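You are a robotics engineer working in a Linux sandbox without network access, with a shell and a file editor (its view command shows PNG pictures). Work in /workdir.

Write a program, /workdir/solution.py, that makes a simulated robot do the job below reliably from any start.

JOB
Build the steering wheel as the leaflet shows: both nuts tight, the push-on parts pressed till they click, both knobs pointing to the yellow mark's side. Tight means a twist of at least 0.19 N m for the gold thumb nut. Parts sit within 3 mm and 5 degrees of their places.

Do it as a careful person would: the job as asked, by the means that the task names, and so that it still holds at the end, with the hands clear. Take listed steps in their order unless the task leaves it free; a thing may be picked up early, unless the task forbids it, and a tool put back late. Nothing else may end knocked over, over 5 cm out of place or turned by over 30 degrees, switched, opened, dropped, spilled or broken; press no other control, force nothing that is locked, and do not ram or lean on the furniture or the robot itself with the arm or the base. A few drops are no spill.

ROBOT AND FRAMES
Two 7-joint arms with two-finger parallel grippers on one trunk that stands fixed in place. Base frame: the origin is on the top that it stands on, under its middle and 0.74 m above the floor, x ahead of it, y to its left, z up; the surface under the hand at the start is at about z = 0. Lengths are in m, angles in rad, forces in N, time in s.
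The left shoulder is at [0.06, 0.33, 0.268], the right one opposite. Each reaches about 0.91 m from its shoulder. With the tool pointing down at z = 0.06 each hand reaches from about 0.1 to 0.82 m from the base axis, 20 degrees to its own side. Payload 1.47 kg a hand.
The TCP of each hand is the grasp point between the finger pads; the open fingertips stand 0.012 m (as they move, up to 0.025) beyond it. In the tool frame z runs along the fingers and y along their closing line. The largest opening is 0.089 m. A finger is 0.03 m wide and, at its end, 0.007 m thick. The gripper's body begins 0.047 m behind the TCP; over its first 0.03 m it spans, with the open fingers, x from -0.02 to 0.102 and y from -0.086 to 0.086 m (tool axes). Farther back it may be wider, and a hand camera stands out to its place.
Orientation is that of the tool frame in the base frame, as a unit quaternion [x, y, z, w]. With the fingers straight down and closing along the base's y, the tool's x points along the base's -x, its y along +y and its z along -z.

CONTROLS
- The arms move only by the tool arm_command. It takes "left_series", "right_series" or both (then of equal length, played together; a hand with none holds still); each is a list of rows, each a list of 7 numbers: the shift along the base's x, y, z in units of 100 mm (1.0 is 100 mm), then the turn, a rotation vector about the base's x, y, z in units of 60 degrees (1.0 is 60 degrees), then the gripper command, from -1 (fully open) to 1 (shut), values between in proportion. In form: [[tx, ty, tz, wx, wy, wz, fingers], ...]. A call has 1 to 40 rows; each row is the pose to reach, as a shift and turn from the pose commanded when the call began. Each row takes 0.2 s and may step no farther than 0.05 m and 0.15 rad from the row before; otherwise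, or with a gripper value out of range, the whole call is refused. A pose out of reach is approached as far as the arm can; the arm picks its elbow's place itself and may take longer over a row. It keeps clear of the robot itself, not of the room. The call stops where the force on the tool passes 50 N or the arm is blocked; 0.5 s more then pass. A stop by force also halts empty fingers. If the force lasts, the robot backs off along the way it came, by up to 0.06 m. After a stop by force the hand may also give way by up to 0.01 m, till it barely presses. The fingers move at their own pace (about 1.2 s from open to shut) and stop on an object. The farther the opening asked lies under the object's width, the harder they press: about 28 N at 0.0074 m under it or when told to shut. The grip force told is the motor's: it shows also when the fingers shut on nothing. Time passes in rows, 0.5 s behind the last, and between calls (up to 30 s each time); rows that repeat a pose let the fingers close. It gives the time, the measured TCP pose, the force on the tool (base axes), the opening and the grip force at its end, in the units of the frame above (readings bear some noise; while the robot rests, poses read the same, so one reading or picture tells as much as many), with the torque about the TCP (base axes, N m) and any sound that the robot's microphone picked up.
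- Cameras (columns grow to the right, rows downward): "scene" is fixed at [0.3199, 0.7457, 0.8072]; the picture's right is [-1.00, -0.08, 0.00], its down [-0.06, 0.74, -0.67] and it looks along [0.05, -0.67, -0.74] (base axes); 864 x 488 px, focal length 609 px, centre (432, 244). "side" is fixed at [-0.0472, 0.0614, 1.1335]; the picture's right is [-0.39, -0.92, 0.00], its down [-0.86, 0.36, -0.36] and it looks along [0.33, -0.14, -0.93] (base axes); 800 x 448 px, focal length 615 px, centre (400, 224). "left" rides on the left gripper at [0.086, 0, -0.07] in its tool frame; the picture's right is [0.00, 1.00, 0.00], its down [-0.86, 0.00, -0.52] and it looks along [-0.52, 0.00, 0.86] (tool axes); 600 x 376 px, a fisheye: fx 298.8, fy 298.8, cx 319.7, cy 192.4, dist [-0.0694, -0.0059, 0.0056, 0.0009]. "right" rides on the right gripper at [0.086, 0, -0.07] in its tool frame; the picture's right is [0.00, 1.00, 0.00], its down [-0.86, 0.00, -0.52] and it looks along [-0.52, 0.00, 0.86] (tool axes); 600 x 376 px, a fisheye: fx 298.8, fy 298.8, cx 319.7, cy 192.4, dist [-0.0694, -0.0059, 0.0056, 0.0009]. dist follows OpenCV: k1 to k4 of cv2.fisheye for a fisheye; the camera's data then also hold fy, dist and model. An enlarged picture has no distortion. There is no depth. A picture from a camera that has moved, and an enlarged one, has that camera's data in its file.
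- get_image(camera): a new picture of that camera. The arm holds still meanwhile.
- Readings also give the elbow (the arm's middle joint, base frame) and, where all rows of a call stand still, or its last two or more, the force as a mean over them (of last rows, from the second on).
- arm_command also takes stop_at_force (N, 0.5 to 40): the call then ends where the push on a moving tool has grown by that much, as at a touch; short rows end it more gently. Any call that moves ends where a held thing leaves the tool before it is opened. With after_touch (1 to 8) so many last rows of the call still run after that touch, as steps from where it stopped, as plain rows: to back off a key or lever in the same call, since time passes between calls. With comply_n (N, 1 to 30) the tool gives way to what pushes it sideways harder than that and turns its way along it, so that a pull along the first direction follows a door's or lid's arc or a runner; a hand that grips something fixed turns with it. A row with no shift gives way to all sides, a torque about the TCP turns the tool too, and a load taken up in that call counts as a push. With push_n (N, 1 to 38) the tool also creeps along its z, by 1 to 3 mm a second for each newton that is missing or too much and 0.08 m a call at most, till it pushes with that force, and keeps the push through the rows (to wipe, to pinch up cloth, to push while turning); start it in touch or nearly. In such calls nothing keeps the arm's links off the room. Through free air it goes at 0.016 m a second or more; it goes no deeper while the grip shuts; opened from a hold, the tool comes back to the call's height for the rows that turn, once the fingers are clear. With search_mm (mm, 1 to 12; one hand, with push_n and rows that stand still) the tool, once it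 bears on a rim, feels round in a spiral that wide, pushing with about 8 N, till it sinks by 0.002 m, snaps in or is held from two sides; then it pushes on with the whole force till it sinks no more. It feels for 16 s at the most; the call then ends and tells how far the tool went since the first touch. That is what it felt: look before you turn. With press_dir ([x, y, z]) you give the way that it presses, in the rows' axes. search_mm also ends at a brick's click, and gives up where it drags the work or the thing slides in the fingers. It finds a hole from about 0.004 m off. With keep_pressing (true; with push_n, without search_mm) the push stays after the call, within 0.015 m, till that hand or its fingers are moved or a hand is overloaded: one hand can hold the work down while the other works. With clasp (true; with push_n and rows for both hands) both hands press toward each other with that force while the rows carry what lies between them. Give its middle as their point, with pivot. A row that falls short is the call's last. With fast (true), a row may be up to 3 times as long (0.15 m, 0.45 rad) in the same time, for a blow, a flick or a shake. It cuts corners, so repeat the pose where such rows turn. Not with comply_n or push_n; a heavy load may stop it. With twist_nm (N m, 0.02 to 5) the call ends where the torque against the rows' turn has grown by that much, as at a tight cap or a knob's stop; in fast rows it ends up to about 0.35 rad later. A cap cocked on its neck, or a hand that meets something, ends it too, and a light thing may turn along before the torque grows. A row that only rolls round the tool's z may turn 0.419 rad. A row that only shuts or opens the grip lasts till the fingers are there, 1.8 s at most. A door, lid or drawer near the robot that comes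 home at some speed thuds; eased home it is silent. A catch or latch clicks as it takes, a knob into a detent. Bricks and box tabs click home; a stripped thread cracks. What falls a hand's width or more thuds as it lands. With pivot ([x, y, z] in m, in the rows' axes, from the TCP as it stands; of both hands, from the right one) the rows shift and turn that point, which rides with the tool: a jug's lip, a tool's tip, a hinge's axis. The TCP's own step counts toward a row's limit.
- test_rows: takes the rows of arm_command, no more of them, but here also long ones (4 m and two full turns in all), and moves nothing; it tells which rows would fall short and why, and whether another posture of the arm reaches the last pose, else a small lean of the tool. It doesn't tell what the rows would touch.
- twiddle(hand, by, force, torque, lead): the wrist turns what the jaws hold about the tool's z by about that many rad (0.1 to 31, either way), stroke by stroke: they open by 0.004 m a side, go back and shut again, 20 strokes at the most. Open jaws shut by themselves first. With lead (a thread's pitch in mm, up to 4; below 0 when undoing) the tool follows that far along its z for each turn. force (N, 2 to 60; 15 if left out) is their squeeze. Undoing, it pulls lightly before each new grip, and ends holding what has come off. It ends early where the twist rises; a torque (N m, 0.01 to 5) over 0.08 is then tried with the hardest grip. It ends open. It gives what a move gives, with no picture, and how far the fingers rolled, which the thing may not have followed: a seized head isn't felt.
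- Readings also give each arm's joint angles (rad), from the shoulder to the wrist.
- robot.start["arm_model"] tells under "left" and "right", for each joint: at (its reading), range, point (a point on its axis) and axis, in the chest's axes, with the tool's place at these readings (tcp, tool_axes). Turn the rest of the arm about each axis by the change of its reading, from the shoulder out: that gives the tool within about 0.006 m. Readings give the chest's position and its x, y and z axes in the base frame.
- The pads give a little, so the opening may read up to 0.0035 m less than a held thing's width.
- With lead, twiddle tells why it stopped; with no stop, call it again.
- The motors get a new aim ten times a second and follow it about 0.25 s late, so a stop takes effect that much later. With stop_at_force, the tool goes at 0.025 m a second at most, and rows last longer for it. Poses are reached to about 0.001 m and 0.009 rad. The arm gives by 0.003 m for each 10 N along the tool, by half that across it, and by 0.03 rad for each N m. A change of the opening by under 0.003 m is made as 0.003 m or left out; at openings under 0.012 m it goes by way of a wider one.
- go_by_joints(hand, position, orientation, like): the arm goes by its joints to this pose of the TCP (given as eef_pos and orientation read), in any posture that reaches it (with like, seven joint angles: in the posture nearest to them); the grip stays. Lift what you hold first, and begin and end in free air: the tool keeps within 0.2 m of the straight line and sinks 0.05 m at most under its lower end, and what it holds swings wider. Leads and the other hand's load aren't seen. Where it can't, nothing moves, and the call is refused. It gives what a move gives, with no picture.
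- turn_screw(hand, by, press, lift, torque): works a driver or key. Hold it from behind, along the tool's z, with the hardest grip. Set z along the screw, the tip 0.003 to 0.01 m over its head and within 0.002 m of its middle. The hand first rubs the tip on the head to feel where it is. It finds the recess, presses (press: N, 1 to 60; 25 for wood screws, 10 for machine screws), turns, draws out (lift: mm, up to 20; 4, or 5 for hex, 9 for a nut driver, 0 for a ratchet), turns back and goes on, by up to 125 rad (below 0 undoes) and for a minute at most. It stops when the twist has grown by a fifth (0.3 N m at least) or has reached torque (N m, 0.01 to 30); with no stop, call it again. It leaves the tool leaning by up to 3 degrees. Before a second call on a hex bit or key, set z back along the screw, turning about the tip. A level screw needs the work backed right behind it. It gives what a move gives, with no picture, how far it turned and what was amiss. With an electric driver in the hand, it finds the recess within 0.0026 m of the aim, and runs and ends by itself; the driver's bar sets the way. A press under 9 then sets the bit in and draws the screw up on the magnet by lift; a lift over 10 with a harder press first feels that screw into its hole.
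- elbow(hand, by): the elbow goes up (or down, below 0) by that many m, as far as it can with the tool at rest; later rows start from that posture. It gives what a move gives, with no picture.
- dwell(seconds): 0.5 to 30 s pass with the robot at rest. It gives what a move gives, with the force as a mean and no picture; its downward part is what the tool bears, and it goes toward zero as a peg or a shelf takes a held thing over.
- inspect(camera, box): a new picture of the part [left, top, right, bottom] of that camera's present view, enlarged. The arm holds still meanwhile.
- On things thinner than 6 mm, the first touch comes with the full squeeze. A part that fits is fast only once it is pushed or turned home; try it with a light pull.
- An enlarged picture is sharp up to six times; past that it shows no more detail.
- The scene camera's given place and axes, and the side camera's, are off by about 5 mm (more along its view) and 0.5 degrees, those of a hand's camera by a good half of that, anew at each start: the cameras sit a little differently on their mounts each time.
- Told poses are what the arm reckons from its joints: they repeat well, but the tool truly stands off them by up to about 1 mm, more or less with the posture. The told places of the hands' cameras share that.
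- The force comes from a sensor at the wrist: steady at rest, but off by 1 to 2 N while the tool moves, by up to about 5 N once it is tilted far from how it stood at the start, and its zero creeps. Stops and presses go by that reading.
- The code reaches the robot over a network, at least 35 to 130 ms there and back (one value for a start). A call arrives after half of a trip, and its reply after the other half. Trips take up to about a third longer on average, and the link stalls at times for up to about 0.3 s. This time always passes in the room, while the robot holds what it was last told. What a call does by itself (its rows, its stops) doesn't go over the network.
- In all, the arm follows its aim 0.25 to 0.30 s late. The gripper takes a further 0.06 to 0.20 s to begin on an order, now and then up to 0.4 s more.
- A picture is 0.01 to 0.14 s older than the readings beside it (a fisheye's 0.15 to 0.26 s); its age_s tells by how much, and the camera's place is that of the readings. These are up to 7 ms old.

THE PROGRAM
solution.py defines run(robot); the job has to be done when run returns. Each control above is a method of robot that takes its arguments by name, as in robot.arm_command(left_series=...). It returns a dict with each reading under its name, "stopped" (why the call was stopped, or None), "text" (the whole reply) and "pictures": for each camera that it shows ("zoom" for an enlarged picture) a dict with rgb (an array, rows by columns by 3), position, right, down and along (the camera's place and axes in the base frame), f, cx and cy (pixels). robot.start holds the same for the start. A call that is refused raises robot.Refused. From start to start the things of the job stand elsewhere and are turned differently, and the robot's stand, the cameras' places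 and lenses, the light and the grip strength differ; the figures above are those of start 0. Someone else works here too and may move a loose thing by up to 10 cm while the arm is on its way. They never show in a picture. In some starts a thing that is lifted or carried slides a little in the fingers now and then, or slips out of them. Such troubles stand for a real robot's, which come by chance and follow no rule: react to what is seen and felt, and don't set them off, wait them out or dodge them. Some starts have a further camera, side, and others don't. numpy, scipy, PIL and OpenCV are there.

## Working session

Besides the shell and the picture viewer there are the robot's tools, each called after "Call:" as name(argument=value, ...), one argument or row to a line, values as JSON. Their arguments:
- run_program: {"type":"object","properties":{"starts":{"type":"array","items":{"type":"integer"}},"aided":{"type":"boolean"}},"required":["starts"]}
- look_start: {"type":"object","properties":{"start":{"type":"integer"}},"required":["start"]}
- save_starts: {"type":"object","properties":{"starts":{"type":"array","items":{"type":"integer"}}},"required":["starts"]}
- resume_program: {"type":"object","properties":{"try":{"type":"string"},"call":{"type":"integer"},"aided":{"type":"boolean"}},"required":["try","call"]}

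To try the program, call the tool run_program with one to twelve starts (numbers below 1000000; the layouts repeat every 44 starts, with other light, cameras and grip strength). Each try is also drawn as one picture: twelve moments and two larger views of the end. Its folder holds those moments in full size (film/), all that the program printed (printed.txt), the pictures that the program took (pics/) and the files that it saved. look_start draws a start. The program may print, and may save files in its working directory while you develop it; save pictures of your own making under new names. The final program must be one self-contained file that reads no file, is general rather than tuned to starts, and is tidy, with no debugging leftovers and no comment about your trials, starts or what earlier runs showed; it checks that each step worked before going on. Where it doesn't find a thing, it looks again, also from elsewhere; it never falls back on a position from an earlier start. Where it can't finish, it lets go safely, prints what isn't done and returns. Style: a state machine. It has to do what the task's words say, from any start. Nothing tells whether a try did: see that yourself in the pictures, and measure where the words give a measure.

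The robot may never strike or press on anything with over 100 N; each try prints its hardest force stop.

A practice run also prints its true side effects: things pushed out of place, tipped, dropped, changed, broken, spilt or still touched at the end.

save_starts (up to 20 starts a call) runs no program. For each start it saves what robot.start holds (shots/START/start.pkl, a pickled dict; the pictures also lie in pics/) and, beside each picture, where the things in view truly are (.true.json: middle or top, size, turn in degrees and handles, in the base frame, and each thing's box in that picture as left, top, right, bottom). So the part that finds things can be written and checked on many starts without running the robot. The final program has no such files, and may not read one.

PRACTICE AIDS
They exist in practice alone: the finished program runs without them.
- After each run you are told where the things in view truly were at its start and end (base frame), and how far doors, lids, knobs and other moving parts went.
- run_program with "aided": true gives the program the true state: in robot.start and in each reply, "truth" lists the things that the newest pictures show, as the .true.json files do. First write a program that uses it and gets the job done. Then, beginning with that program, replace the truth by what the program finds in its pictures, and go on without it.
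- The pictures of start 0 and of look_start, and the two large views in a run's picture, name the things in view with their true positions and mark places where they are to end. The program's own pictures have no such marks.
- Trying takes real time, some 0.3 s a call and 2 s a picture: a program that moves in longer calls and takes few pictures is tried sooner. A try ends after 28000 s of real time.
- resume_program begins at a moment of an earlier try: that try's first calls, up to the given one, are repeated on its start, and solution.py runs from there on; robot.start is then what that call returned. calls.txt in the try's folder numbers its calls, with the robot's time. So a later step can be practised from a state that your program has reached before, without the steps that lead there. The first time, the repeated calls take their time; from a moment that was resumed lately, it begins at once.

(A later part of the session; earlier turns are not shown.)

```bash
cd /workdir && cat src/50_arm.py src/55_world.py
```

```text
# ---------------------------------------------------------------- the arms

WIDEST = 0.0888
ROW_TURN = 0.14
BRISK, CAREFUL, GENTLE, CREEP = 0.045, 0.03, 0.012, 0.002


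class Dropped(Exception):
    """The held part has left the fingers."""


class Blocked(Exception):
    """A move met something, fell short or has no free way."""


class Chain:
    """An arm's kinematics. Postures are sought with the elbow up, in the upright plane through the shoulder."""

    def __init__(self, start, side, tool):
        model, chest = start['arm_model'][side], np.array(start['chest axes'])
        self.zero, self.limits, self.tool = np.array(model['at']), np.array(model['range']), tool
        self.axes = np.array([unit(axis) for axis in np.array(model['axis']) @ chest])
        self.points = np.array(model['point']) @ chest + start['chest position']
        self.shoulder = self.points[0]

    def frames(self, joints):
        """The tool's pose, and each joint's axis and a point on it."""
        turning, shift, axes, points = np.eye(3), np.zeros(3), [], []
        for axis, point, angle in zip(self.axes, self.points, joints - self.zero):
            axes.append(turning @ axis)
            points.append(turning @ point + shift)
            turning = turning @ rot(axis * angle)
            shift = points[-1] - turning @ point
        return make_pose(shift, turning) @ self.tool, np.array(axes), np.array(points)

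    def solve(self, pose, seed=None):
        """The joint angles for a pose, near the seed if there is one; None where they don't keep within the limits."""
        wrist = pose[:3, 3] - 0.25 * pose[:3, 2] - self.shoulder
        if norm(wrist) > 0.75:
            return None
        roll = wrap(tool_angles(pose)[0] - heading(wrist) - np.pi) * np.sign(self.axes[6, 2])
        joints = np.array([heading(wrist) * np.sign(self.axes[0, 2]), 0, 0, 2, 0, 1.2, roll] if seed is None else seed)
        free = [0, 1, 3, 4, 5, 6]
        for _ in range(25):
            tool, axes, points = self.frames(joints)
            error = np.concatenate([(pose - tool)[:3, 3], 0.3 * cv2.Rodrigues(pose[:3, :3] @ tool[:3, :3].T)[0][:, 0]])
            if norm(error) < 1e-4:
                joints[6] = wrap(joints[6])
                return joints if self.leeway(joints) > 0 else None
            slopes = np.hstack([np.cross(axes, tool[:3, 3] - points), 0.3 * axes])[free].T
            step = np.linalg.solve(slopes.T @ slopes + 1e-4 * np.eye(6), slopes.T @ error)
            joints[free] += step * min(1, 0.6 / abs(step).max())
        return None

    def leeway(self, joints):
        """How far the joints are from their limits and from the stretched arm, less a margin."""
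        room = np.minimum(joints - self.limits[:, 0], self.limits[:, 1] - joints) - (0.2, 0.1, 0, 0.02, 0.2, 0.1, 0.1)
        return min(room.min(), joints[3] - 0.72)

    def balls(self, joints, whole=False):
        """Balls round the wrist and the forearm; if whole, round the upper arm and the hand too."""
        tool, axes, points = self.frames(joints)
        wrist, flange, back = points[4], points[6], -tool[:3, 2]
        forearm = axes[4] * np.sign(axes[4] @ (points[3] - wrist))
        balls = [(*(wrist + forearm * run), 0.055) for run in np.arange(0, 0.35, 0.055)]
        balls += [(*(flange + back * run), 0.048) for run in (0.03, 0.07, 0.11)]
        if whole:
            balls += [(*point, 0.065) for point in np.linspace(points[1], points[3], 5)]
            balls += [(*apply(tool, point), 0.075) for point in ((0, 0.02, -0.04), (0, -0.02, -0.04), (0.05, 0, -0.1))]
        return np.array(balls)


class Arm:
    """One arm with its gripper and camera. Both arms share the robot's latest readings."""

    def __init__(self, robot, readings, side):
        self.robot, self.readings, self.side = robot, readings, side
        self.aim, self.opening = self.pose, self.gap
        self.chain = Chain(robot.start, side, self.pose)
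        self.lens = View(robot.start['pictures'][side], blockers=[self.hand]).carried(inverse(self.pose))
        self.eye_error, self.table_hue, self.load = np.zeros(3), None, None
        self.sounds, self.at_rest = set(), True

    @property
    def pose(self):
        axes = Rotation.from_quat(self.readings[f'{self.side}_orientation']).as_matrix()
        return make_pose(self.readings[f'{self.side}_eef_pos'], axes)

    @property
    def gap(self):
        return self.readings[f'{self.side}_finger_gap']

    @property
    def joints(self):
        return np.array(self.readings[f'{self.side}_joint angles'])

    @property
    def hand(self):
        return Body(hand_model(self.gap), self.pose)

    @property
    def held(self):
        """The load, which is kept in the tool frame, as it stands in the base frame."""
        return self.load.at(self.pose @ self.load.pose)

    def call(self, control, **arguments):
        reply = getattr(self.robot, control)(**arguments)
        self.readings.update(reply)
        self.sounds.update(word for word in ('snap', 'thud') if word in reply['text'].partition('heard:')[2])
        self.at_rest = control == 'dwell'
        return reply

    def rows(self, poses):
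        fingers = np.clip(1 - 2 * self.opening / WIDEST, -1, 1)
        rows = [(*(pose - self.aim)[:3, 3] * 10, *rotvec(pose[:3, :3] @ self.aim[:3, :3].T) / (60 * DEG), fingers)
                for pose in poses]
        return {f'{self.side}_series': np.array(rows).tolist()}

    def reaches(self, poses):
        return 'every row is in reach' in self.robot.test_rows(**self.rows(poses))['text']

    def conclude(self, reply, goal, by_feel=False):
        """Takes stock after a move. Unless it went by feel, it has to have arrived."""
        miss = max(norm((self.pose - goal)[:3, 3]), 0.1 * angle_between(self.pose, goal))
        self.aim = self.pose if reply['stopped'] or miss > 2 * MM else goal
        if self.load and (self.gap < 6 * MM or 'left the tool' in (reply['stopped'] or '')):
            raise Dropped
        if not by_feel and (reply['stopped'] or miss > 14 * MM):
            raise Blocked

    def command(self, poses, **feel):
        reply = self.call('arm_command', **self.rows(poses), **feel)
        self.conclude(reply, self.pose if 'push_n' in feel else poses[-1], bool(feel))
        return reply

    def follow(self, poses, step=BRISK, **feel):
        """Goes through the poses along straight lines, in rows no longer than step."""
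        rows, last = [], self.aim
        for pose in poses:
            count = int(max(norm((pose - last)[:3, 3]) / step, angle_between(last, pose) / ROW_TURN)) + 1
            rows += [between(last, pose, (row + 1) / count) for row in range(count)]
            last = pose
        while True:
            count = len(list(itertools.takewhile(lambda row: angle_between(self.aim, row) < 3, rows[:40])))
            reply, rows = self.command(rows[:count], **feel), rows[count:]
            if not rows or reply['stopped']:
                return reply

    def move(self, pose, step=BRISK):
        if not np.allclose(pose, self.aim, atol=2e-4):
            self.follow([pose], step)

    def rise(self, height, step=CAREFUL):
        self.move(moved(self.aim, Z * height), step)

    def touch(self, pose, force=3, step=CREEP):
        """Goes toward the pose until it meets something; tells whether it did."""
        return bool(self.follow([pose], step, stop_at_force=force)['stopped'])

    def push(self, force, slant=0.0, **feel):
        """Presses down. The arm yields outward under a load, which a slant toward its shoulder makes up for."""
        outward = unit((self.aim[:3, 3] - self.chain.shoulder) * (1, 1, 0))
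        return self.command([self.aim] * 3, push_n=force, press_dir=(-Z - slant * outward).tolist(), **feel)

    def shove(self, height, count=1):
        """A step up or down from a touch or a press, which leaves the arm short of its aim."""
        reply = self.call('arm_command', **self.rows([moved(self.aim, Z * height)] * count))
        self.conclude(reply, self.pose, by_feel=True)

    def withdraw(self, height):
        top = moved(self.pose, Z * height)
        self.shove(0.03)
        self.move(at_height(self.aim, max(top[2, 3], self.aim[2, 3])), CAREFUL)

    def tug(self):
        """Pulls lightly at what the fingers hold, and tells whether that is fast."""
        low = self.aim
        fast = self.touch(moved(low, Z * 5 * MM), 5)
        if fast:
            self.move(low)
        return fast

    def grip(self, opening):
        if abs(opening - self.opening) > 1 * MM:
            self.opening = opening
            self.command([self.aim])

    def release(self, spare=6 * MM):
        self.load = None
        self.grip(min(self.gap + spare, WIDEST))

    def swing(self, joints):
        """Goes by the joints to this posture."""
        pose = self.chain.frames(joints)[0]
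        reply = self.call('go_by_joints', hand=self.side, position=pose[:3, 3].tolist(), like=joints.tolist(),
                          orientation=Rotation.from_matrix(pose[:3, :3]).as_quat().tolist())
        self.conclude(reply, pose)

    def twiddle(self, **arguments):
        self.load = None
        reply = self.call('twiddle', hand=self.side, **arguments)
        self.aim, self.opening = self.pose, self.gap
        return reply

    def view(self, picture):
        return View(picture, self.pose[:3, :3] @ self.eye_error, [self.hand], self.table_hue)

    def come_to_rest(self):
        """Waits out the age of a picture, so that it shows the present pose."""
        if not self.at_rest:
            self.conclude(self.call('dwell', seconds=0.5), self.aim, by_feel=True)

    def look(self):
        self.come_to_rest()
        return self.view(self.robot.get_image(camera=self.side)['pictures'][self.side])

    def zoom(self, point, radius):
        """An enlarged picture of what lies within the radius round the point."""
        self.come_to_rest()
        lens = self.lens.carried(self.pose)
        half = int(np.clip(radius * lens.scale(point), 50, lens.size.min() // 2))
        middle = np.clip(lens.project(point), half, lens.size - half).astype(int)
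        box = [*(middle - half).tolist(), *(middle + half).tolist()]
        return self.view(self.robot.inspect(camera=self.side, box=box)['pictures']['zoom'])

    def calibrate(self):
        """Measures how the camera really sits on its mount, from where it shows the open fingers."""
        self.grip(0.055)
        view = self.zoom(apply(self.pose, Z * 0.008), 0.07)
        view.blockers = []
        hand = Body(hand_model(self.gap + 1 * MM), self.pose)
        match = fit(view, hand, doubts(4, 4, 0.01, 0.01), 5 * MM, axes=self.pose[:3, :3])
        if match.holds(0.4, 0.2):
            self.eye_error -= apply(inverse(self.pose), match.body.pose[:3, 3])


# ---------------------------------------------------------------- what is known of the room

@dataclass(eq=False)
class Part:
    kind: Kind
    body: Body = None           # None while it isn't known where it lies
    seat: tuple = None          # set once it is fast on the wheel
    failed: list = field(default_factory=list)      # grasps that didn't work, as poses of the tool


@functools.lru_cache(maxsize=None)
def hand_balls(millimetres, padding):
    """The gripper's skin at an opening, as balls in the tool frame: bare at the fingers, padded behind them."""
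    skin = hand_model(millimetres * MM).skin
    return np.c_[skin, np.where(skin[:, 2] > -0.03, 0, padding)]


def placed(balls, pose):
    return np.c_[apply(pose, balls[:, :3]), balls[:, 3]]


class World:
    def __init__(self):
        self.parts = [Part(kind) for kind in KINDS for _ in kind.seats]
        self.stand = Body(STAND, np.eye(4))
        self.wheel = self.leaflet = self.walls = self.extent = None
        self.bare = np.zeros(FLOOR.shape[:2], bool)

    def seat_pose(self, kind, seat, turn=0.0):
        return self.wheel.pose @ make_pose(np.array([*seat, kind.foot]) * MM, rot(Z * turn))

    def at_seat(self, part, seat):
        """Whether a loose part stands at its seat already."""
        body = part.body
        return body.raised and body.tilt < 10 * DEG and apart(body.pose, self.seat_pose(part.kind, seat)) < 5 * MM

    def place_wheel(self, pose):
        """Sets the wheel flat on the table, in line with a pose of its own or of a plate on it."""
        self.wheel = Body(WHEEL, make_pose(pose[:3, 3] * (1, 1, 0), rot(Z * heading(pose[:3, 0]))))

    def table_frame(self):
        """The wheel's pose, turned so that its y points away from the robot."""
        return moved(self.wheel.pose, turn=Z * HALF * (self.wheel.pose[:3, 1] @ self.wheel.pose[:3, 3] < 0))

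    def carrier(self, kind):
        """The body that bears the kind's seats, and those that stand on it."""
        base = FACE if kind.foot > FACE_KIND.foot else BOARD if BOARD_KIND.foot < kind.foot < FACE_KIND.foot else WHEEL
        bodies = self.assembly()
        carrier = next(body for body in bodies if body.model is base)
        return carrier, [body for body in bodies if body is not carrier]

    def fixtures(self):
        return [body for body in (self.wheel, self.leaflet, self.stand) if body]

    def missing(self, kind):
        return [part for part in self.parts if part.kind is kind and not part.body and not part.seat]

    def assembly(self):
        mounted = [Body(part.kind.model, self.seat_pose(part.kind, part.seat)) for part in self.parts if part.seat]
        return [self.wheel, *mounted] if self.wheel else []

    def bodies(self, without=None):
        """All that is known to stand on the table."""
        loose = [part.body for part in self.parts if part.body and part is not without]
        return [*self.assembly(), *loose, self.stand] + [self.leaflet] * bool(self.leaflet)

    def obstacles(self, without=None):
        return self.bodies(without) + [self.walls] * bool(self.walls)

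    def add_table(self, bare):
        """Widens the known table top, which lies square to the wheel. Walls may stand behind it and near its ends."""
        self.bare |= bare
        if self.wheel:
            frame = self.table_frame()
            cells = apply(inverse(frame), np.c_[FLOOR[self.bare], np.zeros(self.bare.sum())])
            low, high = np.percentile(cells[:, :2], [0.1, 99.9], axis=0)
            self.extent = (inverse(frame), low, high)
            left, right, back = (low[0] - 0.13) / MM, (high[0] + 0.13) / MM, high[1] / MM
            self.walls = Body(Model(block(None, 0, back + 200, 3000, 400, 0, 2000),
                                    *[block(None, x, 0, 400, 3000, 0, 2000) for x in (left - 200, right + 200)]), frame)

    def on_table(self, points, margin=0.0):
        frame, low, high = self.extent
        local = apply(frame, points)[..., :2]
        return ((local > low + margin) & (local < high - margin)).all(-1)
```

```bash
cd /workdir && cat src/60_planner.py
```

```text
# ---------------------------------------------------------------- planning

HOVER = 0.09                # a hand looks at a part from this far above its grasp
LEAD_IN = 0.026             # the last stretch of its way down
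PAD = 14.8 * MM             # half a finger's width
LEAST_ROOM = 1 * MM
PADDINGS = (4 * MM, 1 * MM, -2 * MM)        # round the gripper's body; the later ones are for tight spots
SAG = 8 * MM                # a load may slide down this far in the fingers on its way
BERTH = 0.06                # the arms keep this far from each other, and half as far from the leaflet
EASY = 5                    # a part is moved elsewhere first if mounting it from where it lies costs more
IDLE_COST = 4               # of moving a tipped part without turning it


@dataclass
class Grasp:
    """How one arm takes a part, and where it lets go of it: on its seat, or on a free spot of the table."""
    arm: Arm
    grip: np.ndarray        # the tool in the part's frame
    width: float            # of the part between the fingers
    opening: float
    goal: np.ndarray        # the tool where it lets go
    turn: float             # the part's turn on its seat; None on the table
    cost: float


def grip_pose(pinch, closing, swing, slide, depth):
    """The tool in the part's frame, swung about its closing line, with the fingertips at depth past the pinch."""
    axes = tool_axes(closing - np.pi / 2, swing)
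    return make_pose(np.array(pinch.middle) * MM + axes @ (slide, 0, depth - fingertip(pinch.width * MM)), axes)


def closings(part):
    """The headings, in the part's frame, of the closing lines that can be used on it as it lies."""
    pinch, up = part.kind.pinch, part.body.pose[2, :3]
    if pinch.closing is None and abs(up[2]) > 0.95:
        return np.arange(0, FULL, 15 * DEG)
    first = heading(up) + np.pi / 2 if pinch.closing is None else pinch.closing
    return np.array([first, first + HALF])


def fit_pad(kind, closing, swing, floors):
    """Slides and depths for swung fingers, and how deep the pinch then lies inside the pads; the best cover first.
    A floor is a direction in the part's frame in which the table will lie, with the room to leave above it."""
    pinch, axes = kind.pinch, tool_axes(closing - np.pi / 2, swing)
    middle, level = np.array(pinch.middle) * MM, tool_axes(closing - np.pi / 2)
    slides, depths = np.arange(-12, 13, 3) * MM, np.full(9, 8 * MM)
    for down, room in floors:
        lowest = ((kind.model.corners - middle) @ down).max()
        floor = middle[2] - (pinch.ledge + 2) * MM if pinch.ledge else lowest - room
        across, sideways, along = down @ axes
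        corner = slides * across + PAD * abs(across) + (pinch.width / 2 + 14) * MM * abs(sideways)
        depths = np.minimum(depths, (floor - corner) / along)
    grid = np.linspace(-MM, MM, 7)
    patch = np.array([(u * pinch.patch[0], 0, v * pinch.patch[1]) for u in grid for v in grid]) @ level.T @ axes
    inside = np.minimum(PAD - abs(patch[:, 0] - slides[:, None]), depths[:, None] - patch[:, 2])
    order = (1e-3 * abs(slides) - np.clip(inside, 0, 5 * MM).mean(1)).argsort()
    return np.c_[slides, depths, inside.max(1)][order]


def endings(kind, level, lies):
    """The tilts about the closing line at which a part that lies at this tilt may be let go, each with a cost.
    It need not be turned all the way to its next rest, for it falls onto that by itself."""
    if abs(lies) < 40 * DEG:
        return [(0, 0.0)]
    across, height = np.ptp(kind.model.corners @ level, axis=0)[::2]
    if abs(lies) < 135 * DEG:
        short = np.sign(lies) * 0.5 * np.arctan2(across, height)
        return [(0, 0.0), (0.3, short / 2), (0.7, short)]
    short = 0.5 * np.arctan2(height, across)
    return [(cost, side * (np.pi / 2 + share * short)) for side in (-1, 1)
            for cost, share in ((0, 0), (0.3, 1), (0.9, 1.6))]


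def leaning_grips(part):
    """The ways to take a part and lay it down upright, or nearer to that: the cost, the grip, the width between
    the fingers and the tool's last lean. Where it lies on other things, there are shallow grips too."""
    kind, down = part.kind, -part.body.pose[2, :3]
    rooms = np.array([2, 6, 10, 14] if part.body.raised and not kind.pinch.ledge else [2]) * MM
    for closing, room in itertools.product(closings(part), rooms):
        level = tool_axes(closing - np.pi / 2)
        lies = np.arctan2(down @ level[:, 0], down @ level[:, 2])
        for extra, ends in endings(kind, level, lies) if abs(down @ level[:, 1]) < 0.6 else ():
            floors = [(down, room), (tool_axes(closing - np.pi / 2, ends)[:, 2], -1 * MM)]
            turn = wrap(lies - ends)
            leans, choices = (np.arange(-35, 61, 5), 1) if abs(turn) > 40 * DEG else (np.arange(-30, 61, 15), None)
            for lean in leans[(leans + turn / DEG > -36) & (leans + turn / DEG < 61)] * DEG:
                for rank, (slide, depth, bite) in enumerate(fit_pad(kind, closing, lies + lean, floors)[:choices]):
                    if bite > 2.5 * MM:
                        weakness = np.interp(bite / MM, (2.5, 4.5, 7), (2.6, 0.75, 0))
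                        cost = extra + 1.2 * (rank > 0) + weakness + 30 * (room - rooms[0])
                        grip = grip_pose(kind.pinch, closing, lies + lean, slide, depth)
                        yield cost + 0.5 * max(abs(lean), abs(lean + turn)), grip, kind.pinch.width * MM, lean + turn


def moving_grips(part):
    """The same for a part that is only moved. It is taken as a box that stands upright: across any side that fits
    between the fingers, and anywhere along it."""
    body, extra = part.body, IDLE_COST * (part.body.tilt > 40 * DEG)
    along = max(body.pose[:3, :3].T[::-1], key=lambda axis: round(norm(axis[:2]), 1))
    for yaw in heading(along) + np.array([0, HALF / 2]):
        frame = make_pose(body.footing, rot(Z * yaw))
        width, length, height = np.ptp(apply(inverse(frame) @ body.pose, body.model.corners), axis=0) / MM
        box = Model(block(None, 0, 0, width, length, 0, height))
        patch = (0, 0) if part.kind.pinch.closing is None else (min(length / 2 - 3, 12), height / 2 - 1)
        offsets = [0, *[side * run for run in np.arange(25, length / 2 - 5, 15) for side in (-1, 1)]]
        for offset in offsets if width < 62 else ():
            boxed = replace(part.kind, model=box, pinch=Pinch((0, offset, height / 2), width, patch, (), 0))
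            for cost, grip, _, lean in leaning_grips(Part(boxed, Body(box, frame))):
                yield extra + cost + 0.3 + 0.03 * abs(offset), inverse(body.pose) @ frame @ grip, width * MM, lean


def crowding(room):
    return 2 * (1 - np.clip(room / AMPLE, 0, 1)) ** 3


@dataclass
class Station:
    """A pose that a hand can come down to: its cost, the opening to come with and the joints above it."""
    cost: float
    opening: float
    joints: np.ndarray


class Planner:
    def __init__(self, world, arms):
        self.world, self.arms, self.padding = world, arms, PADDINGS[0]

    def other(self, arm):
        return self.arms[1 - self.arms.index(arm)]

    @staticmethod
    def arm_body(arm, joints, margin=0.0):
        balls = (arm.chain.balls(joints, whole=True) + (0, 0, 0, margin)) / MM
        return Body(Model(*[block(None, x, y, 2 * r, 2 * r, z - r, z + r, r) for x, y, z, r in balls]), np.eye(4))

    def parking(self, arm):
        """Where an idle arm waits: raised, and swung outward as far as the room allows."""
        shoulder = arm.chain.shoulder
        for swing, radius in itertools.product(np.sign(shoulder[1]) * np.arange(60, -16, -15) * DEG, (0.38, 0.25)):
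            pose = at_height(make_pose(shoulder + rot(Z * swing) @ X * radius, tool_axes(swing + HALF)), 0.48)
            if self.world.walls and self.world.walls.distance(pose[:3, 3]) > 0.15:
                break
        return pose

    def surroundings(self, part):
        """For each arm, all that it must keep clear of while it handles the part."""
        parked = {arm: self.arm_body(arm, arm.chain.solve(self.parking(arm)), BERTH) for arm in self.arms}
        return {arm: self.world.obstacles(part) + [parked[self.other(arm)]] for arm in self.arms}

    # Single poses

    def way_up(self, pose, height):
        """A pose on the way up from this one: first in the plane of the pads, or by the stand along the fingers."""
        back = -pose[:3, 2] if self.world.stand.distance(pose[:3, 3]) < 0.04 else unit(Z - pose[:3, 1] * pose[2, 1])
        return moved(pose, back * min(height, LEAD_IN) + Z * max(height - LEAD_IN, 0))

    def station(self, arm, pose, openings, obstacles):
        low = arm.chain.solve(pose)
        if low is None:
            return None
        near, rated = [body for body in obstacles if body.distance(pose[:3, 3]) < 0.25], []
        shifts = {height: (self.way_up(pose, height) - pose)[:, 3] for height in (0, LEAD_IN, 0.06, HOVER)}
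        for opening in openings:
            balls = placed(hand_balls(round(opening / MM), self.padding), pose)
            room = min(AMPLE, (balls[:, 2] - balls[:, 3])[balls[:, 3] != 0].min())
            for height, body in itertools.product(shifts, near):
                if room >= LEAST_ROOM and (not height or body.model.span > 0.1):
                    room = min(room, body.clearance(balls[::3 if height else 1] + shifts[height]))
            if room >= LEAST_ROOM:
                rated.append((crowding(room) + 40 * (openings[0] - opening), opening))
            if room > 6 * MM:
                break
        high = arm.chain.solve(self.way_up(pose, HOVER), low) if rated else None
        if high is None or abs(high - low).max() > 1:
            return None
        limb = np.vstack([arm.chain.balls(low), arm.chain.balls(high)])
        room = min(body.clearance(limb) for body in obstacles if body.model.span > 0.1)
        strain = max(0, 0.4 - min(arm.chain.leeway(low), arm.chain.leeway(high)))
        strain += max(0, max(abs(low[6]), abs(high[6])) - 2.4)
        strain += 40 * max(0, 0.28 - norm(pose[:2, 3] - self.other(arm).chain.shoulder[:2]))
        return Station(min(rated)[0] + crowding(room) + 2 * strain, min(rated)[1], high) if room >= LEAST_ROOM else None

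    def pickup(self, arm, part, grip, width, obstacles):
        pose = part.body.pose @ grip
        found = self.station(arm, pose, width + np.array([16, 10, 6]) * MM, obstacles)
        if found:
            found.cost += 2.5 * sum(apart(pose, tried) < 0.03 and angle_between(pose, tried) < 25 * DEG
                                    for tried in part.failed)
        return found

    # Whole moves

    def mounting(self, part, seat, obstacles, arms):
        """The best way to take the part as it lies and set it on its seat with the tool upright, or None."""
        kind, pinch, best = part.kind, part.kind.pinch, None
        if part.body.tilt > 40 * DEG:
            return None
        slides = [0, -8 * MM, 8 * MM] if kind.fastening == 'press' else [0]
        ends = np.array([part.body.middle, self.world.wheel.middle])
        styles = [(100 * abs(slide) + 0.5 * rank + norm((ends - arm.chain.shoulder)[:, :2]).sum(), slide, tip, arm)
                  for slide in slides for rank, tip in enumerate(pinch.tips) for arm in arms]
        for extra, slide, tip, arm in sorted(styles, key=lambda style: style[0]):
            if best and best.cost < extra + 0.6:
                break
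            arrivals = {}
            for closing in closings(part):
                grip = grip_pose(pinch, closing, 0, slide, (pinch.middle[2] - tip) * MM)
                start = self.pickup(arm, part, grip, pinch.width * MM, obstacles[arm])
                turns = np.arange(0, FULL, kind.period) if kind.period else np.arange(0, FULL, 30 * DEG) - closing
                for turn in turns if start else ():
                    key, goal = round((closing + turn) / DEG) % 360, self.world.seat_pose(kind, seat, turn) @ grip
                    if key not in arrivals:
                        arrivals[key] = self.station(arm, goal, [(pinch.width + 5) * MM], obstacles[arm])
                    end = arrivals[key]
                    cost = end and extra + start.cost + end.cost + 0.1 * abs(end.joints - start.joints).max()
                    if end and (not best or cost < best.cost):
                        best = Grasp(arm, grip, pinch.width * MM, start.opening, goal, turn, cost)
        return best

    def shifting(self, part, seat, obstacles, arms, grips, foresight):
        """A way to lay the part down elsewhere, by one of these grips, so that it can be taken better; or None.
        Foresight is the number of further moves that are checked."""
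        starts = []
        for (cost, grip, width, lean), arm in itertools.product(sorted(grips, key=lambda option: option[0]), arms):
            if len(starts) > 5 and cost > min(start[0] for start in starts):
                break
            start = self.pickup(arm, part, grip, width, obstacles[arm])
            if start:
                cost += start.cost + norm(part.body.middle[:2] - arm.chain.shoulder[:2])
                starts.append((cost, arm, grip, width, start.opening, lean))
        for cost, arm, grip, width, opening, lean in sorted(starts, key=lambda start: start[0])[:8]:
            for body in self.landings(arm, part, grip, width, lean, obstacles[arm]):
                laid = Part(part.kind, self.fallen(part.kind, body))
                if not foresight or self.workable(laid, seat, obstacles, arm, foresight - 1):
                    return Grasp(arm, grip, width, opening, body.pose @ grip, None, cost)
        return None

    def workable(self, part, seat, obstacles, arm, foresight):
        """Whether the arm could with ease mount the part as it lies or, if it is tipped, turn it."""
        if part.body.tilt < 40 * DEG:
            way = self.mounting(part, seat, obstacles, [arm])
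        else:
            way = self.shifting(part, seat, obstacles, [arm], leaning_grips(part), foresight)
        return way and way.cost < (EASY if way.turn is not None else IDLE_COST)

    @staticmethod
    def fallen(kind, body):
        """The part on the table in the rest that is nearest to how it is turned."""
        up = body.pose[2, :3]
        sides = [rot(rest)[2] for rest in kind.rests]
        if kind.pinch.closing is None and norm(up[:2]) > 0.1:
            sides.append(unit(up * (1, 1, 0)))
        side = body.pose[:3, :3] @ max(sides, key=lambda side: side @ up)
        tipping = np.cross(side, Z)
        tipping *= np.arccos(np.clip(side[2], -1, 1)) / (norm(tipping) + 1e-12)
        return body.at(kind.model.resting(rot(tipping) @ body.pose[:3, :3], body.middle * (1, 1, 0)))

    def putting_back(self, arm, part):
        """A way to lay the load on the table as it is held, or None."""
        grip, held, lean = inverse(arm.load.pose), Part(part.kind, arm.held), tool_angles(arm.pose)[1]
        body = next(self.landings(arm, held, grip, arm.gap, lean, self.surroundings(part)[arm]), None)
        return body and Grasp(arm, grip, arm.gap, arm.gap, body.pose @ grip, None, 0.0)

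    def landings(self, arm, part, grip, width, lean, obstacles):
        """The part as it would stand on free spots of the table, held at this lean; the handiest first."""
        model, yaw = part.kind.model, tool_angles(part.body.pose @ grip)[0]
        points = np.pad(FLOOR[::10, ::10].reshape(-1, 2), ((0, 0), (0, 1)))
        reach = norm(points[:, :2] - arm.chain.shoulder[:2])
        points = points[(reach > 0.27) & (reach < 0.56) & self.world.on_table(points, 0.07 + model.span)]
        room = np.min([body.distance(points + Z * 0.01) for body in obstacles], 0) - model.span
        costs = np.where(room > 0.02, norm(points - part.body.middle) + 6 * np.maximum(0.08 - room, 0), np.inf)
        for _ in range(6):
            if costs.min(initial=np.inf) == np.inf:
                return
            spot, choices = points[costs.argmin()], []
            costs[norm(points - spot) < 0.06] = np.inf
            for turn in np.arange(-HALF, HALF, 30 * DEG):
                body = Body(model, model.resting(tool_axes(yaw + turn, lean) @ grip[:3, :3].T, spot))
                found = self.station(arm, body.pose @ grip, [width + 12 * MM], obstacles)
                if found:
                    choices.append((found.cost + 0.15 * abs(turn), body))
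            yield from (body for _, body in sorted(choices, key=lambda choice: choice[0])[:3])

    def best(self, part, seat):
        """The best next move for the part, with as much padding as there is room for; or None."""
        for padding in PADDINGS:
            self.padding = padding
            way = self.next_move(part, seat)
            if way:
                return way
        return None

    def next_move(self, part, seat):
        obstacles = self.surroundings(part)
        direct = self.mounting(part, seat, obstacles, self.arms)
        if direct and (direct.cost < EASY or self.world.at_seat(part, seat)):
            return direct
        grips, foresight = [*leaning_grips(part), *moving_grips(part)], int(not part.body.raised)
        return (self.shifting(part, seat, obstacles, self.arms, grips, foresight) or direct
                or self.shifting(part, seat, obstacles, self.arms, grips, 0))

    # Ways through the air

    def in_transit(self, arm, part, berth):
        """The hand and its load as balls in the tool frame, and all that they must keep clear of."""
        balls, idle = hand_balls(round(arm.gap / MM), PADDINGS[0])[::3], self.other(arm)
        if arm.load:
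            skin = apply(arm.load.pose, arm.load.model.skin)
            skin = np.pad(skin[::1 + len(skin) // 300], ((0, 0), (0, 1)))
            balls = np.vstack([balls, skin, skin + (0, 0, SAG, 0)])
        obstacles = self.world.obstacles(part) + [self.arm_body(idle, idle.joints, berth)]
        return balls, obstacles + ([self.world.leaflet.padded(berth / 2)] if self.world.leaflet else [])

    @staticmethod
    def is_free(arm, joints, margin, balls, obstacles, lift=0.0):
        tool = arm.chain.frames(joints)[0]
        hand, limb = placed(balls, tool) + (0, 0, lift, 0), arm.chain.balls(joints) + (0, 0, lift, 0)
        return hand[:, 2].min() > 0.01 + margin and all(
            body.clearance(hand) > margin and (body.model.span < 0.1 or body.clearance(limb) > 0)
            for body in obstacles if body.model.span > 0.1 or norm(body.middle - tool[:3, 3]) < 0.3)

    def has_room(self, arm, pose):
        """Whether the empty hand can hover at this pose."""
        joints = arm.chain.solve(pose)
        return joints is not None and self.is_free(arm, joints, 10 * MM, *self.in_transit(arm, None, BERTH / 2))

    @staticmethod
    def sweep(first, last):
        """The postures between two by which to check the way, each with the room to keep: less near the ends."""
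        count = int(abs((last - first) * (2, 2, 1, 2, 1, 1, 1)).max() / 0.1) + 2
        return [(first + (last - first) * step / count, min(3 * step - 2, 3 * (count - step) - 2, 10) * MM)
                for step in range(1, count)]

    @staticmethod
    def drawn_in(arm, pose):
        """A pose on the way to or from this one, at an easy reach and with the tool upright."""
        outward = (pose[:3, 3] - arm.chain.shoulder) * (1, 1, 0)
        yaw = heading(outward) + HALF + np.clip(wrap(tool_angles(pose)[0] - heading(outward) - HALF), -2.4, 2.4)
        return at_height(make_pose(arm.chain.shoulder + 0.24 * unit(outward), tool_axes(yaw)), max(pose[2, 3], 0.16))

    def travel(self, arm, goal, part=None):
        """Takes the hand through the air to the goal, and tells whether there was a way."""
        if norm((arm.aim - goal)[:3, 3]) < 0.01 and angle_between(arm.aim, goal) < 10 * DEG:
            arm.move(goal)
            return True
        for height, postures in itertools.islice(self.routes(arm, goal, part), 6):
            try:
                arm.move(at_height(arm.aim, max(arm.aim[2, 3], height)), CAREFUL)
                for joints in postures:
                    arm.swing(joints)
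            except arm.robot.Refused:
                continue
            arm.move(goal, CAREFUL)
            return True
        return False

    def routes(self, arm, goal, part):
        """Ways from the arm's place to over the goal: a height to rise to, and the postures to swing through."""
        for berth, detours in itertools.product((BERTH, 0), ((), (0,), (1,), (0, 1))):
            balls, obstacles = self.in_transit(arm, part, berth)
            for height in (0.08, 0.14, 0.19, 0.26, 0.36):
                ends = [at_height(pose, max(pose[2, 3], height)) for pose in (arm.aim, goal)]
                stops = [self.drawn_in(arm, ends[end]) for end in detours] + [ends[1]]
                joints = [arm.joints if height <= arm.aim[2, 3] else arm.chain.solve(ends[0], arm.joints)]
                joints += [arm.chain.solve(pose) for pose in stops]
                legs = list(zip(joints, joints[1:]))
                if all(posture is not None for posture in joints) and all(
                        self.is_free(arm, *step, balls, obstacles) for leg in legs for step in self.sweep(*leg)):
                    yield height, [posture for leg in legs for posture in self.stages(arm, *leg)]

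    def stages(self, arm, first, last):
        """The postures at which a swing has to stop, so that the tool keeps near to a straight line between them."""
        places = np.array([arm.chain.frames(joints)[0][:3, 3] for joints in np.linspace(first, last, 7)])
        stray = norm(places - np.linspace(places[0], places[-1], 7)).max()
        if stray < 0.12 and places[:, 2].min() > places[[0, -1], 2].min() - 0.03:
            return [last]
        return self.stages(arm, first, (first + last) / 2) + self.stages(arm, (first + last) / 2, last)

    def low_route(self, arm, goal, part):
        """Poses that carry a load to the goal no higher than is needed; None where it takes a swing of the joints."""
        balls, obstacles = self.in_transit(arm, part, BERTH / 2)
        ends = [arm.chain.solve(arm.aim, arm.joints), arm.chain.solve(goal)]
        if ends[0] is None or ends[1] is None:
            return None
        poses, heights = [arm.aim], [0]
        for joints, margin in self.sweep(*ends):
            poses.append(arm.chain.frames(joints)[0])
            free = (z for z in np.arange(min(arm.aim[2, 3], goal[2, 3]), 0.2, 0.012)
                    if self.is_free(arm, joints, margin, balls, obstacles, z - poses[-1][2, 3]))
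            heights.append(next(free, None))
            if heights[-1] is None:
                return None
        poses, heights = poses + [goal], np.array(heights + [0])
        heights = np.max([heights, np.roll(heights, 1), np.roll(heights, -1)], 0)
        heights[[0, -1]] = np.maximum(heights[[0, -1]], (arm.aim[2, 3], goal[2, 3]))
        runs = np.cumsum([0] + [apart(*pair) + 0.03 * angle_between(*pair) for pair in zip(poses, poses[1:])])
        heights = (heights - 1.5 * abs(runs[:, None] - runs)).max(1)
        return [at_height(pose, height) for pose, height in zip(poses, heights)] + [goal]
```

```bash
cd /workdir && cat src/65_scout.py src/90_dev.py
```

```text
# ---------------------------------------------------------------- looking round

WHEEL_TINT = (-0.76, 0.19, 0.02)
ON_TABLE = doubts(20, 0.05, 0.05, 8)
SPOTS = np.pad(FLOOR[::10, ::10].reshape(-1, 2), ((0, 0), (0, 1)))


def shows_mark(view, wheel):
    """Whether the yellow mark is seen on the side where the wheel is believed to have it."""
    points = apply(wheel.pose, np.array([(0, 68, 47), (-22, 68, 47), (22, 68, 47)]) * MM)
    pixels = view.project(points)
    colours = logs(sample(view.rgb, pixels[None])[0])
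    return view.shows(pixels).all() and ((colours[0] - colours[1:]) @ LOOKS['yellow'][:3]).min() > 1.2


class Scout:
    """Finds the wheel, the leaflet and the loose parts with the hand cameras."""

    def __init__(self, world, planner):
        self.world, self.planner, self.leaflet_evidence = world, planner, 0.0
        self.start_over()

    def start_over(self):
        self.lost = None            # the kind of a part that has gone astray; it may lie anyhow, also on the wheel
        self.ghosts = []            # places on the wheel where it seemed to lie, but didn't
        self.used = set()           # poses that it has been looked for from

    def search(self, done, weights, most, arms=(), focus=None):
        """Looks until done tells so: from where these arms are, then from wherever most of the unseen weight shows.
        With a focus, the views are aimed at that point."""
        ready = [arm for arm in arms if arm.aim.tobytes() not in self.used]
        for _ in range(most):
            if done():
                break
            try:
                arm = ready.pop(0) if ready else self.go_and_see(weights, focus)
                self.used.add(arm.aim.tobytes())
                weights *= np.where(self.in_sight(arm, arm.pose), 0.15, 1)
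                self.examine(arm)
            except (Blocked, self.planner.arms[0].robot.Refused):
                continue
        return done()

    def seek(self, kind, done, arm, last_seen):
        """Searches for a lost part: round the place where it was last seen, over the table and on the wheel."""
        self.lost, weights, top = kind, np.ones(len(SPOTS)), apply(self.world.wheel.pose, Z * 0.06)
        rounds = [(5, None), (3, top), (12, None), (3, top)]
        if last_seen is not None:
            weights += 50 * np.exp(-(norm((SPOTS - last_seen)[:, :2]) / 0.15) ** 2)
            over_wheel = self.world.wheel.distance(last_seen) < 0.06 and last_seen[2] > 0.04
            rounds.insert(0, (3, top if over_wheel else last_seen * (1, 1, 0)))
        return any(self.search(done, weights, most, [arm], focus) for most, focus in rounds)

    def viewpoints(self, arm):
        """Poses to look from; they keep close to the shoulder until it is known what stands on the table."""
        radii = (0.25, 0.4, 0.55) if self.world.leaflet else (0.25,)
        bearings, yaws = np.arange(-120, 121, 30) * DEG, np.array([90, 180, 270]) * DEG
        for radius, bearing, yaw in itertools.product(radii, bearings, yaws):
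            place = arm.chain.shoulder + rot(Z * bearing) @ X * radius
            if place[0] > 0 and (not self.world.walls or self.world.walls.distance(place) > 0.15):
                yield at_height(make_pose(place, tool_axes(bearing + yaw, 20 * DEG)), 0.36)

    def lookouts(self, arm, focus):
        """Poses from which the arm's camera looks down on the point, turned all ways."""
        for yaw in heading(self.world.table_frame()[:3, 1]) + np.arange(0, FULL, 60 * DEG):
            pose = make_pose(axes=tool_axes(yaw, 20 * DEG))
            lens = arm.lens.carried(pose)
            yield moved(pose, focus - lens.eye - 0.32 * (lens.axes[2] - 0.14 * lens.axes[1]))

    def in_sight(self, arm, pose):
        """Which spots of the table the arm's camera shows well from this pose."""
        lens, points = arm.lens.carried(pose), SPOTS + Z * 0.01
        seen = lens.shows(lens.project(points), 25) & (norm((points - lens.eye)[:, :2]) < 1.1 * lens.eye[2])
        seen[seen] = ~lens.hidden(points[seen], self.world.fixtures())
        return seen

    def go_and_see(self, weights, focus):
        if self.world.extent:
            weights = weights * np.where(self.world.on_table(SPOTS), 1, 0.3 * self.world.on_table(SPOTS, -0.12))
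        options = []
        for arm in self.planner.arms:
            for pose in self.viewpoints(arm) if focus is None else self.lookouts(arm, focus):
                if pose.tobytes() not in self.used:
                    effort = 1 + apart(arm.pose, pose) + 0.1 * angle_between(arm.pose, pose)
                    options.append((weights[self.in_sight(arm, pose)].sum() / effort, arm, pose))
        for _, arm, pose in sorted(options, key=lambda option: -option[0])[:20]:
            self.used.add(pose.tobytes())
            if self.planner.has_room(arm, pose) and self.planner.travel(arm, pose):
                return arm
        raise Blocked

    def examine(self, arm):
        """Takes a wide picture, and enlarged ones of whatever in it may be a missing thing."""
        world, idle = self.world, self.planner.other(arm)
        view = arm.look()
        view.blockers += [world.stand, self.planner.arm_body(idle, idle.joints)]
        if not world.wheel:
            self.find_wheel(arm, Plan(view, 46 * MM))
        if world.wheel:
            self.find_leaflet(view)
            plan = Plan(view, covered=world.fixtures())
            arm.table_hue = plan.table_hue
            world.add_table(plan.bare)
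            self.find_parts(arm, plan)
            middle = world.wheel.middle
            in_full_view = view.shows(view.project(middle), 90) and norm(view.eye - middle) < 0.5
            if self.lost and world.missing(self.lost) and in_full_view:
                self.find_on_wheel(arm, self.lost)

    def find_wheel(self, arm, plan):
        for _, place in plan.leads(WHEEL_TINT, 0.07, WHEEL.span, count=2):
            rough = settle(plan.view, Body(WHEEL, make_pose(place * (1, 1, 0))), 0.06, HALF, [], ON_TABLE)
            if rough.holds(0.5, 0.45):
                view = arm.zoom(rough.body.middle, WHEEL.span)
                match = fit(view, rough.body, ON_TABLE, 6 * MM)
                if match.holds(0.5, 0.5) and shows_mark(view, match.body):
                    return self.world.place_wheel(match.body.pose)

    def find_leaflet(self, view):
        """The leaflet leans behind the wheel; the view that shows most of it tells where."""
        guess = Body(LEAFLET, self.world.table_frame() @ make_pose(Y * 0.18, rot(X * LEAFLET_SLOPE)))
        match = settle(view, guess, 0.16, 15 * DEG, [self.world.wheel], ON_TABLE)
        if match.holds(0.5, 0.4) and match.evidence > self.leaflet_evidence:
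            self.world.leaflet, self.leaflet_evidence = match.body, match.evidence

    def find_parts(self, arm, plan):
        """Seeks the missing parts on the table, the large ones first."""
        world = self.world
        for kind in sorted(KINDS, key=lambda kind: -kind.model.span):
            known = [part.body for part in world.parts if part.body] + world.assembly()[1:]
            span, reach = kind.model.span, max(0.7 * kind.model.span, 0.018)
            known = [body for body in known if kind is not self.lost or body.model.span < 2 * span]
            for _, place in plan.leads(kind.tint, kind.blob * MM, span, known) if world.missing(kind) else ():
                if world.missing(kind) and world.on_table(place, 0.01):
                    view = arm.zoom(place, span + reach)
                    sought = (view, kind, place * (1, 1, 0), reach, world.bodies())
                    if kind is self.lost:
                        match = recognise(*sought)
                    else:
                        match = right_way_round(view, kind, foremost(rests(*sought)))
                    self.take_note(view, kind, match)

    def find_on_wheel(self, arm, kind):
        """Seeks a part that has fallen on the wheel, patch by patch."""
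        world, reach = self.world, max(0.7 * kind.model.span, 0.025)
        view = arm.zoom(apply(world.wheel.pose, Z * 0.06), WHEEL.span + 0.02)
        across, along = (np.linspace(-half, half, int(1.4 * half / reach) + 2) for half in (0.13, 0.07))
        patches = [[match for match in rests(view, kind, place, reach, []) if hue_fits(view, kind, match.body)]
                   for place in apply(world.wheel.pose, list(itertools.product(across, along, [0.06])))]
        patches = sorted(filter(None, patches), key=lambda matches: -foremost(matches).evidence)[:8]
        matches = [askew(view, matches, world.bodies()) for matches in patches]
        for match in sorted(matches, key=lambda match: -match.evidence * (0.7 if leans(match.body) else 1)):
            self.take_note(view, kind, right_way_round(view, kind, match))

    def credible(self, view, kind, match, support, share):
        """Whether a match is sound and of the kind's colour. On the wheel, where much looks alike, it takes more."""
        body, known = match.body, self.world.assembly()
        if body.raised and (match.support < 0.65 or mistaken(view, body, known)):
            return False
        return match.holds(support, share) and hue_fits(view, kind, body)

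    def take_note(self, view, kind, match):
        """Notes a missing part, if the match is credible, lies clear of all that is known and has no better rival."""
        world, body = self.world, match.body
        if not (world.missing(kind) and self.credible(view, kind, match, 0.6, 0.55)):
            return
        known = [other for other in world.bodies() if other is not world.leaflet]
        crown = body.middle + (body.middle - body.footing) / 2
        if min(other.distance(crown) for other in known) < 0 or (body.raised and view.hidden(crown[None], known)[0]):
            return
        if any(norm(body.middle - ghost) < 0.015 for ghost in self.ghosts):
            return
        rivals = [rival for rival in KINDS if rival is not kind and 0.7 < rival.model.span / kind.model.span < 1.4
                  and hue_fits(view, rival, body)]
        if all(foremost(rests(view, rival, body.footing, 5 * MM, world.bodies())).evidence < match.evidence
               for rival in rivals):
            world.missing(kind)[0].body = body




# ---------------------------------------------------------------- development hook
import pickle as _pk, time as _tm, os as _os, traceback as _tb
np.set_printoptions(suppress=True, linewidth=220, precision=1)
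DEV = dict(stop=None, log=None, n=0, job=None, truth={}, t0=_tm.time(), depth=0)
_NAMES = {'circuit board':'board','light bar':'light bar','display':'display','face plate':'face','thumb nut':'nut','orange knob':'orange','purple knob':'purple','red cap':'red button','yellow cap':'yellow','green cap':'green button','blue cap':'blue','hand grip':'grip'}
_MODELS = {id(k.model): k.name for k in KINDS}; _MODELS.update({id(WHEEL): 'wheel', id(LEAFLET): 'leaflet', id(STAND): 'stand'})
_NAMES.update(wheel='wheel', leaflet='leaflet')
def _p(*a):
    if DEV['log'] is None: DEV['log'] = open('log.txt', 'w')
    print(*a, file=DEV['log'], flush=True)
def _tr(name, near):
    L = [t for t in DEV['truth'].get('now', []) if _NAMES.get(name, '?') in t['name']]
    return min(L, key=lambda t: norm(np.array(t['centre']) - near)) if L else None
def _vs(body):
    name = _MODELS.get(id(body.model), 'other'); c = body.middle
    if name == 'wheel': c = apply(body.pose, (0, .002, .044))
    if name == 'leaflet': c = apply(body.pose, (0, .150, 0)) + rot(Z * heading(body.pose[:3, 0])) @ Y * .026
    s = f'{name} {c*1e3} y{heading(body.pose[:3,0])/DEG:.1f} t{body.tilt/DEG:.1f}'
    t = _tr(name, c)
    if t: s += f" ERR {(c-t['centre'])*1e3} y{wrap(heading(body.pose[:3,0])-t['yaw']*DEG)/DEG:.1f} T{t['tilt']}"
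    return s
def _pack(b): return (_MODELS.get(id(b.model)) or b.model, b.pose)
class _Robot:
    def __init__(s, r): s.r = r; s.start = r.start; s.Refused = r.Refused
    def __getattr__(s, name):
        def f(**k):
            DEV['n'] += 1
            try: r = getattr(s.r, name)(**k)
            except s.r.Refused as e: DEV['n'] -= 1; _p('    REFUSED', name, e); raise
            if 'truth' in r: DEV['truth']['now'] = r['truth']
            if name in ('get_image', 'inspect'):
                for p in r['pictures'].values(): p['call'] = DEV['n']
                return r
            if name == 'test_rows':
                if 'every row' not in r['text']: _p('    test', r['text'][:250])
                return r
            if name == 'dwell': return r
            if name == 'twiddle': _p('    keys', [a for a in r if not a.startswith(('left', 'right'))])
            h = k.get('hand') or ('left' if 'left_series' in k else 'right')
            P = make_pose(r[h+'_eef_pos'], Rotation.from_quat(r[h+'_orientation']).as_matrix()); y, l = tool_angles(P)
            x = [z[:150] for z in r['text'].split('\n') if not z.startswith(('left_', 'right_', 'clock', 'chest', 'stops so far', 'left joints', 'right joints'))]
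            o = {a: b for a, b in k.items() if a in ('push_n', 'search_mm', 'stop_at_force', 'twist_nm')}
            _p(f"    {DEV['n']} t{r['clock']:.0f} {name[:4]}{len(k.get(h+'_series', []))} {h[0]} {P[:3,3]*1e3} y{y/DEG:.1f} l{l/DEG:.1f} g{r[h+'_finger_gap']*1e3:.1f} F{np.array(r[h+'_force'])} q{np.array(r[h+'_joint angles'])}", o or '', *x)
            return r
        return f
def _hook():
    g = globals()
    v0 = Arm.view
    def view(self, picture):
        v = v0(self, picture); v.call = picture.get('call'); v.cam = {k: x for k, x in picture.items() if k != 'rgb'}; v.raw = picture['rgb']; return v
    Arm.view = view
    def wrapfit(name):
        f0 = g[name]
        def f(view, *a, **k):
            DEV['depth'] += 1
            try: m = f0(view, *a, **k)
            finally: DEV['depth'] -= 1
            if DEV['depth'] == 0:
                _p(f"      {name} #{view.call} sh{m.share:.2f} su{m.support:.2f} ev{m.evidence*1e3:.0f}", _vs(m.body))
                _os.makedirs('fits', exist_ok=True); fn = f'fits/{view.call:04d}.png'
                if not _os.path.exists(fn): cv2.imwrite(fn, np.asarray(view.raw)[..., ::-1])
                pk = lambda x: _pack(x.body) if isinstance(x, Match) else _pack(x) if isinstance(x, Body) else x.name if isinstance(x, Kind) else [pk(y) for y in x] if isinstance(x, list) else x
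                pk2 = lambda x: (x[0] if isinstance(x[0], str) else None, x[1]) if isinstance(x, tuple) else [pk2(y) for y in x] if isinstance(x, list) else x
                job = DEV['job']; arm = min(job.arms, key=lambda a: norm(a.pose[:3, 3] - view.eye))
                with open('fits/all.pkl', 'ab') as o:
                    _pk.dump(dict(fn=name, call=view.call, cam=view.cam, eye=view.eye, hue=view.table_hue, tool=arm.pose, gap=arm.gap, state=DEV.get('state'), args=pk2(pk(list(a))), result=pk2(pk(m.body)), truth=DEV['truth'].get('now')), o)
            return m
        g[name] = f
    for n in ('fit', 'pinpoint', 'settle', 'locate', 'recognise', 'in_fingers', 'askew'): wrapfit(n)
    r0 = rests
    def rs(view, kind, *a):
        DEV['depth'] += 1
        try: ms = r0(view, kind, *a)
        finally: DEV['depth'] -= 1
        if DEV['depth'] == 0 and a[-1]:
            m = foremost(ms); _p(f"      rests #{view.call} sh{m.share:.2f} su{m.support:.2f} ev{m.evidence*1e3:.0f}", _vs(m.body))
        return ms
    g['rests'] = rs
    p0 = pointing
    def pt(view, knob):
        b = p0(view, knob); _p('      pointing', _vs(b)); return b
    g['pointing'] = pt
    n0 = Scout.take_note
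    def tn(self, view, kind, match):
        k = len(self.world.missing(kind)); n0(self, view, kind, match)
        if len(self.world.missing(kind)) < k: _p('      NOTED', _vs(match.body))
    Scout.take_note = tn
    h0 = hue_fits
    def hf(view, kind, body):
        r = h0(view, kind, body)
        if not r and body.model is kind.model: _p('      hue fails', kind.name)
        return r
    g['hue_fits'] = hf
    b0 = Planner.best
    def best(self, part, seat):
        t = _tm.time(); w = b0(self, part, seat)
        _p('   plan', w and f"{w.arm.side} cost {w.cost:.1f} turn {w.turn} open {w.opening*1e3:.0f} from {np.array(tool_angles(part.body.pose@w.grip))/DEG} to {w.goal[:3,3]*1e3} {np.array(tool_angles(w.goal))/DEG}", f'{_tm.time()-t:.1f}s'); return w
    Planner.best = best
    def wrapstate(st):
        f0 = getattr(Job, st.name.lower())
        def f(self):
            DEV['job'] = self; DEV['state'] = st.name
            _p(f"== {st.name} {self.part and self.kind.name} {self.seat} t{self.arm.readings['clock']:.0f} real {_tm.time()-DEV['t0']:.0f}")
            if DEV['stop'] and st is not State.FINISH:
                r = DEV['stop'](self, st)
                if r: return r
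            try: r = f0(self)
            except (Blocked, Dropped) as e:
                _p('   RAISED', type(e).__name__, [f'{x.name}:{x.lineno}' for x in _tb.extract_tb(e.__traceback__)][1:]); raise
            if st is State.SURVEY:
                _p('   eye', [a.eye_error * 1e3 for a in self.arms], 'missing', [p.kind.name for p in self.world.parts if not p.body], self.world.extent and self.world.extent[1:])
            return r
        setattr(Job, st.name.lower(), f)
    for st in State:
        if st is not State.DONE: wrapstate(st)
_hook()
_run = run
def run(robot):
    DEV['t0'] = _tm.time()
    try: _run(_Robot(robot))
    except Exception:
        _p(_tb.format_exc()); print(_tb.format_exc()[-600:])
```

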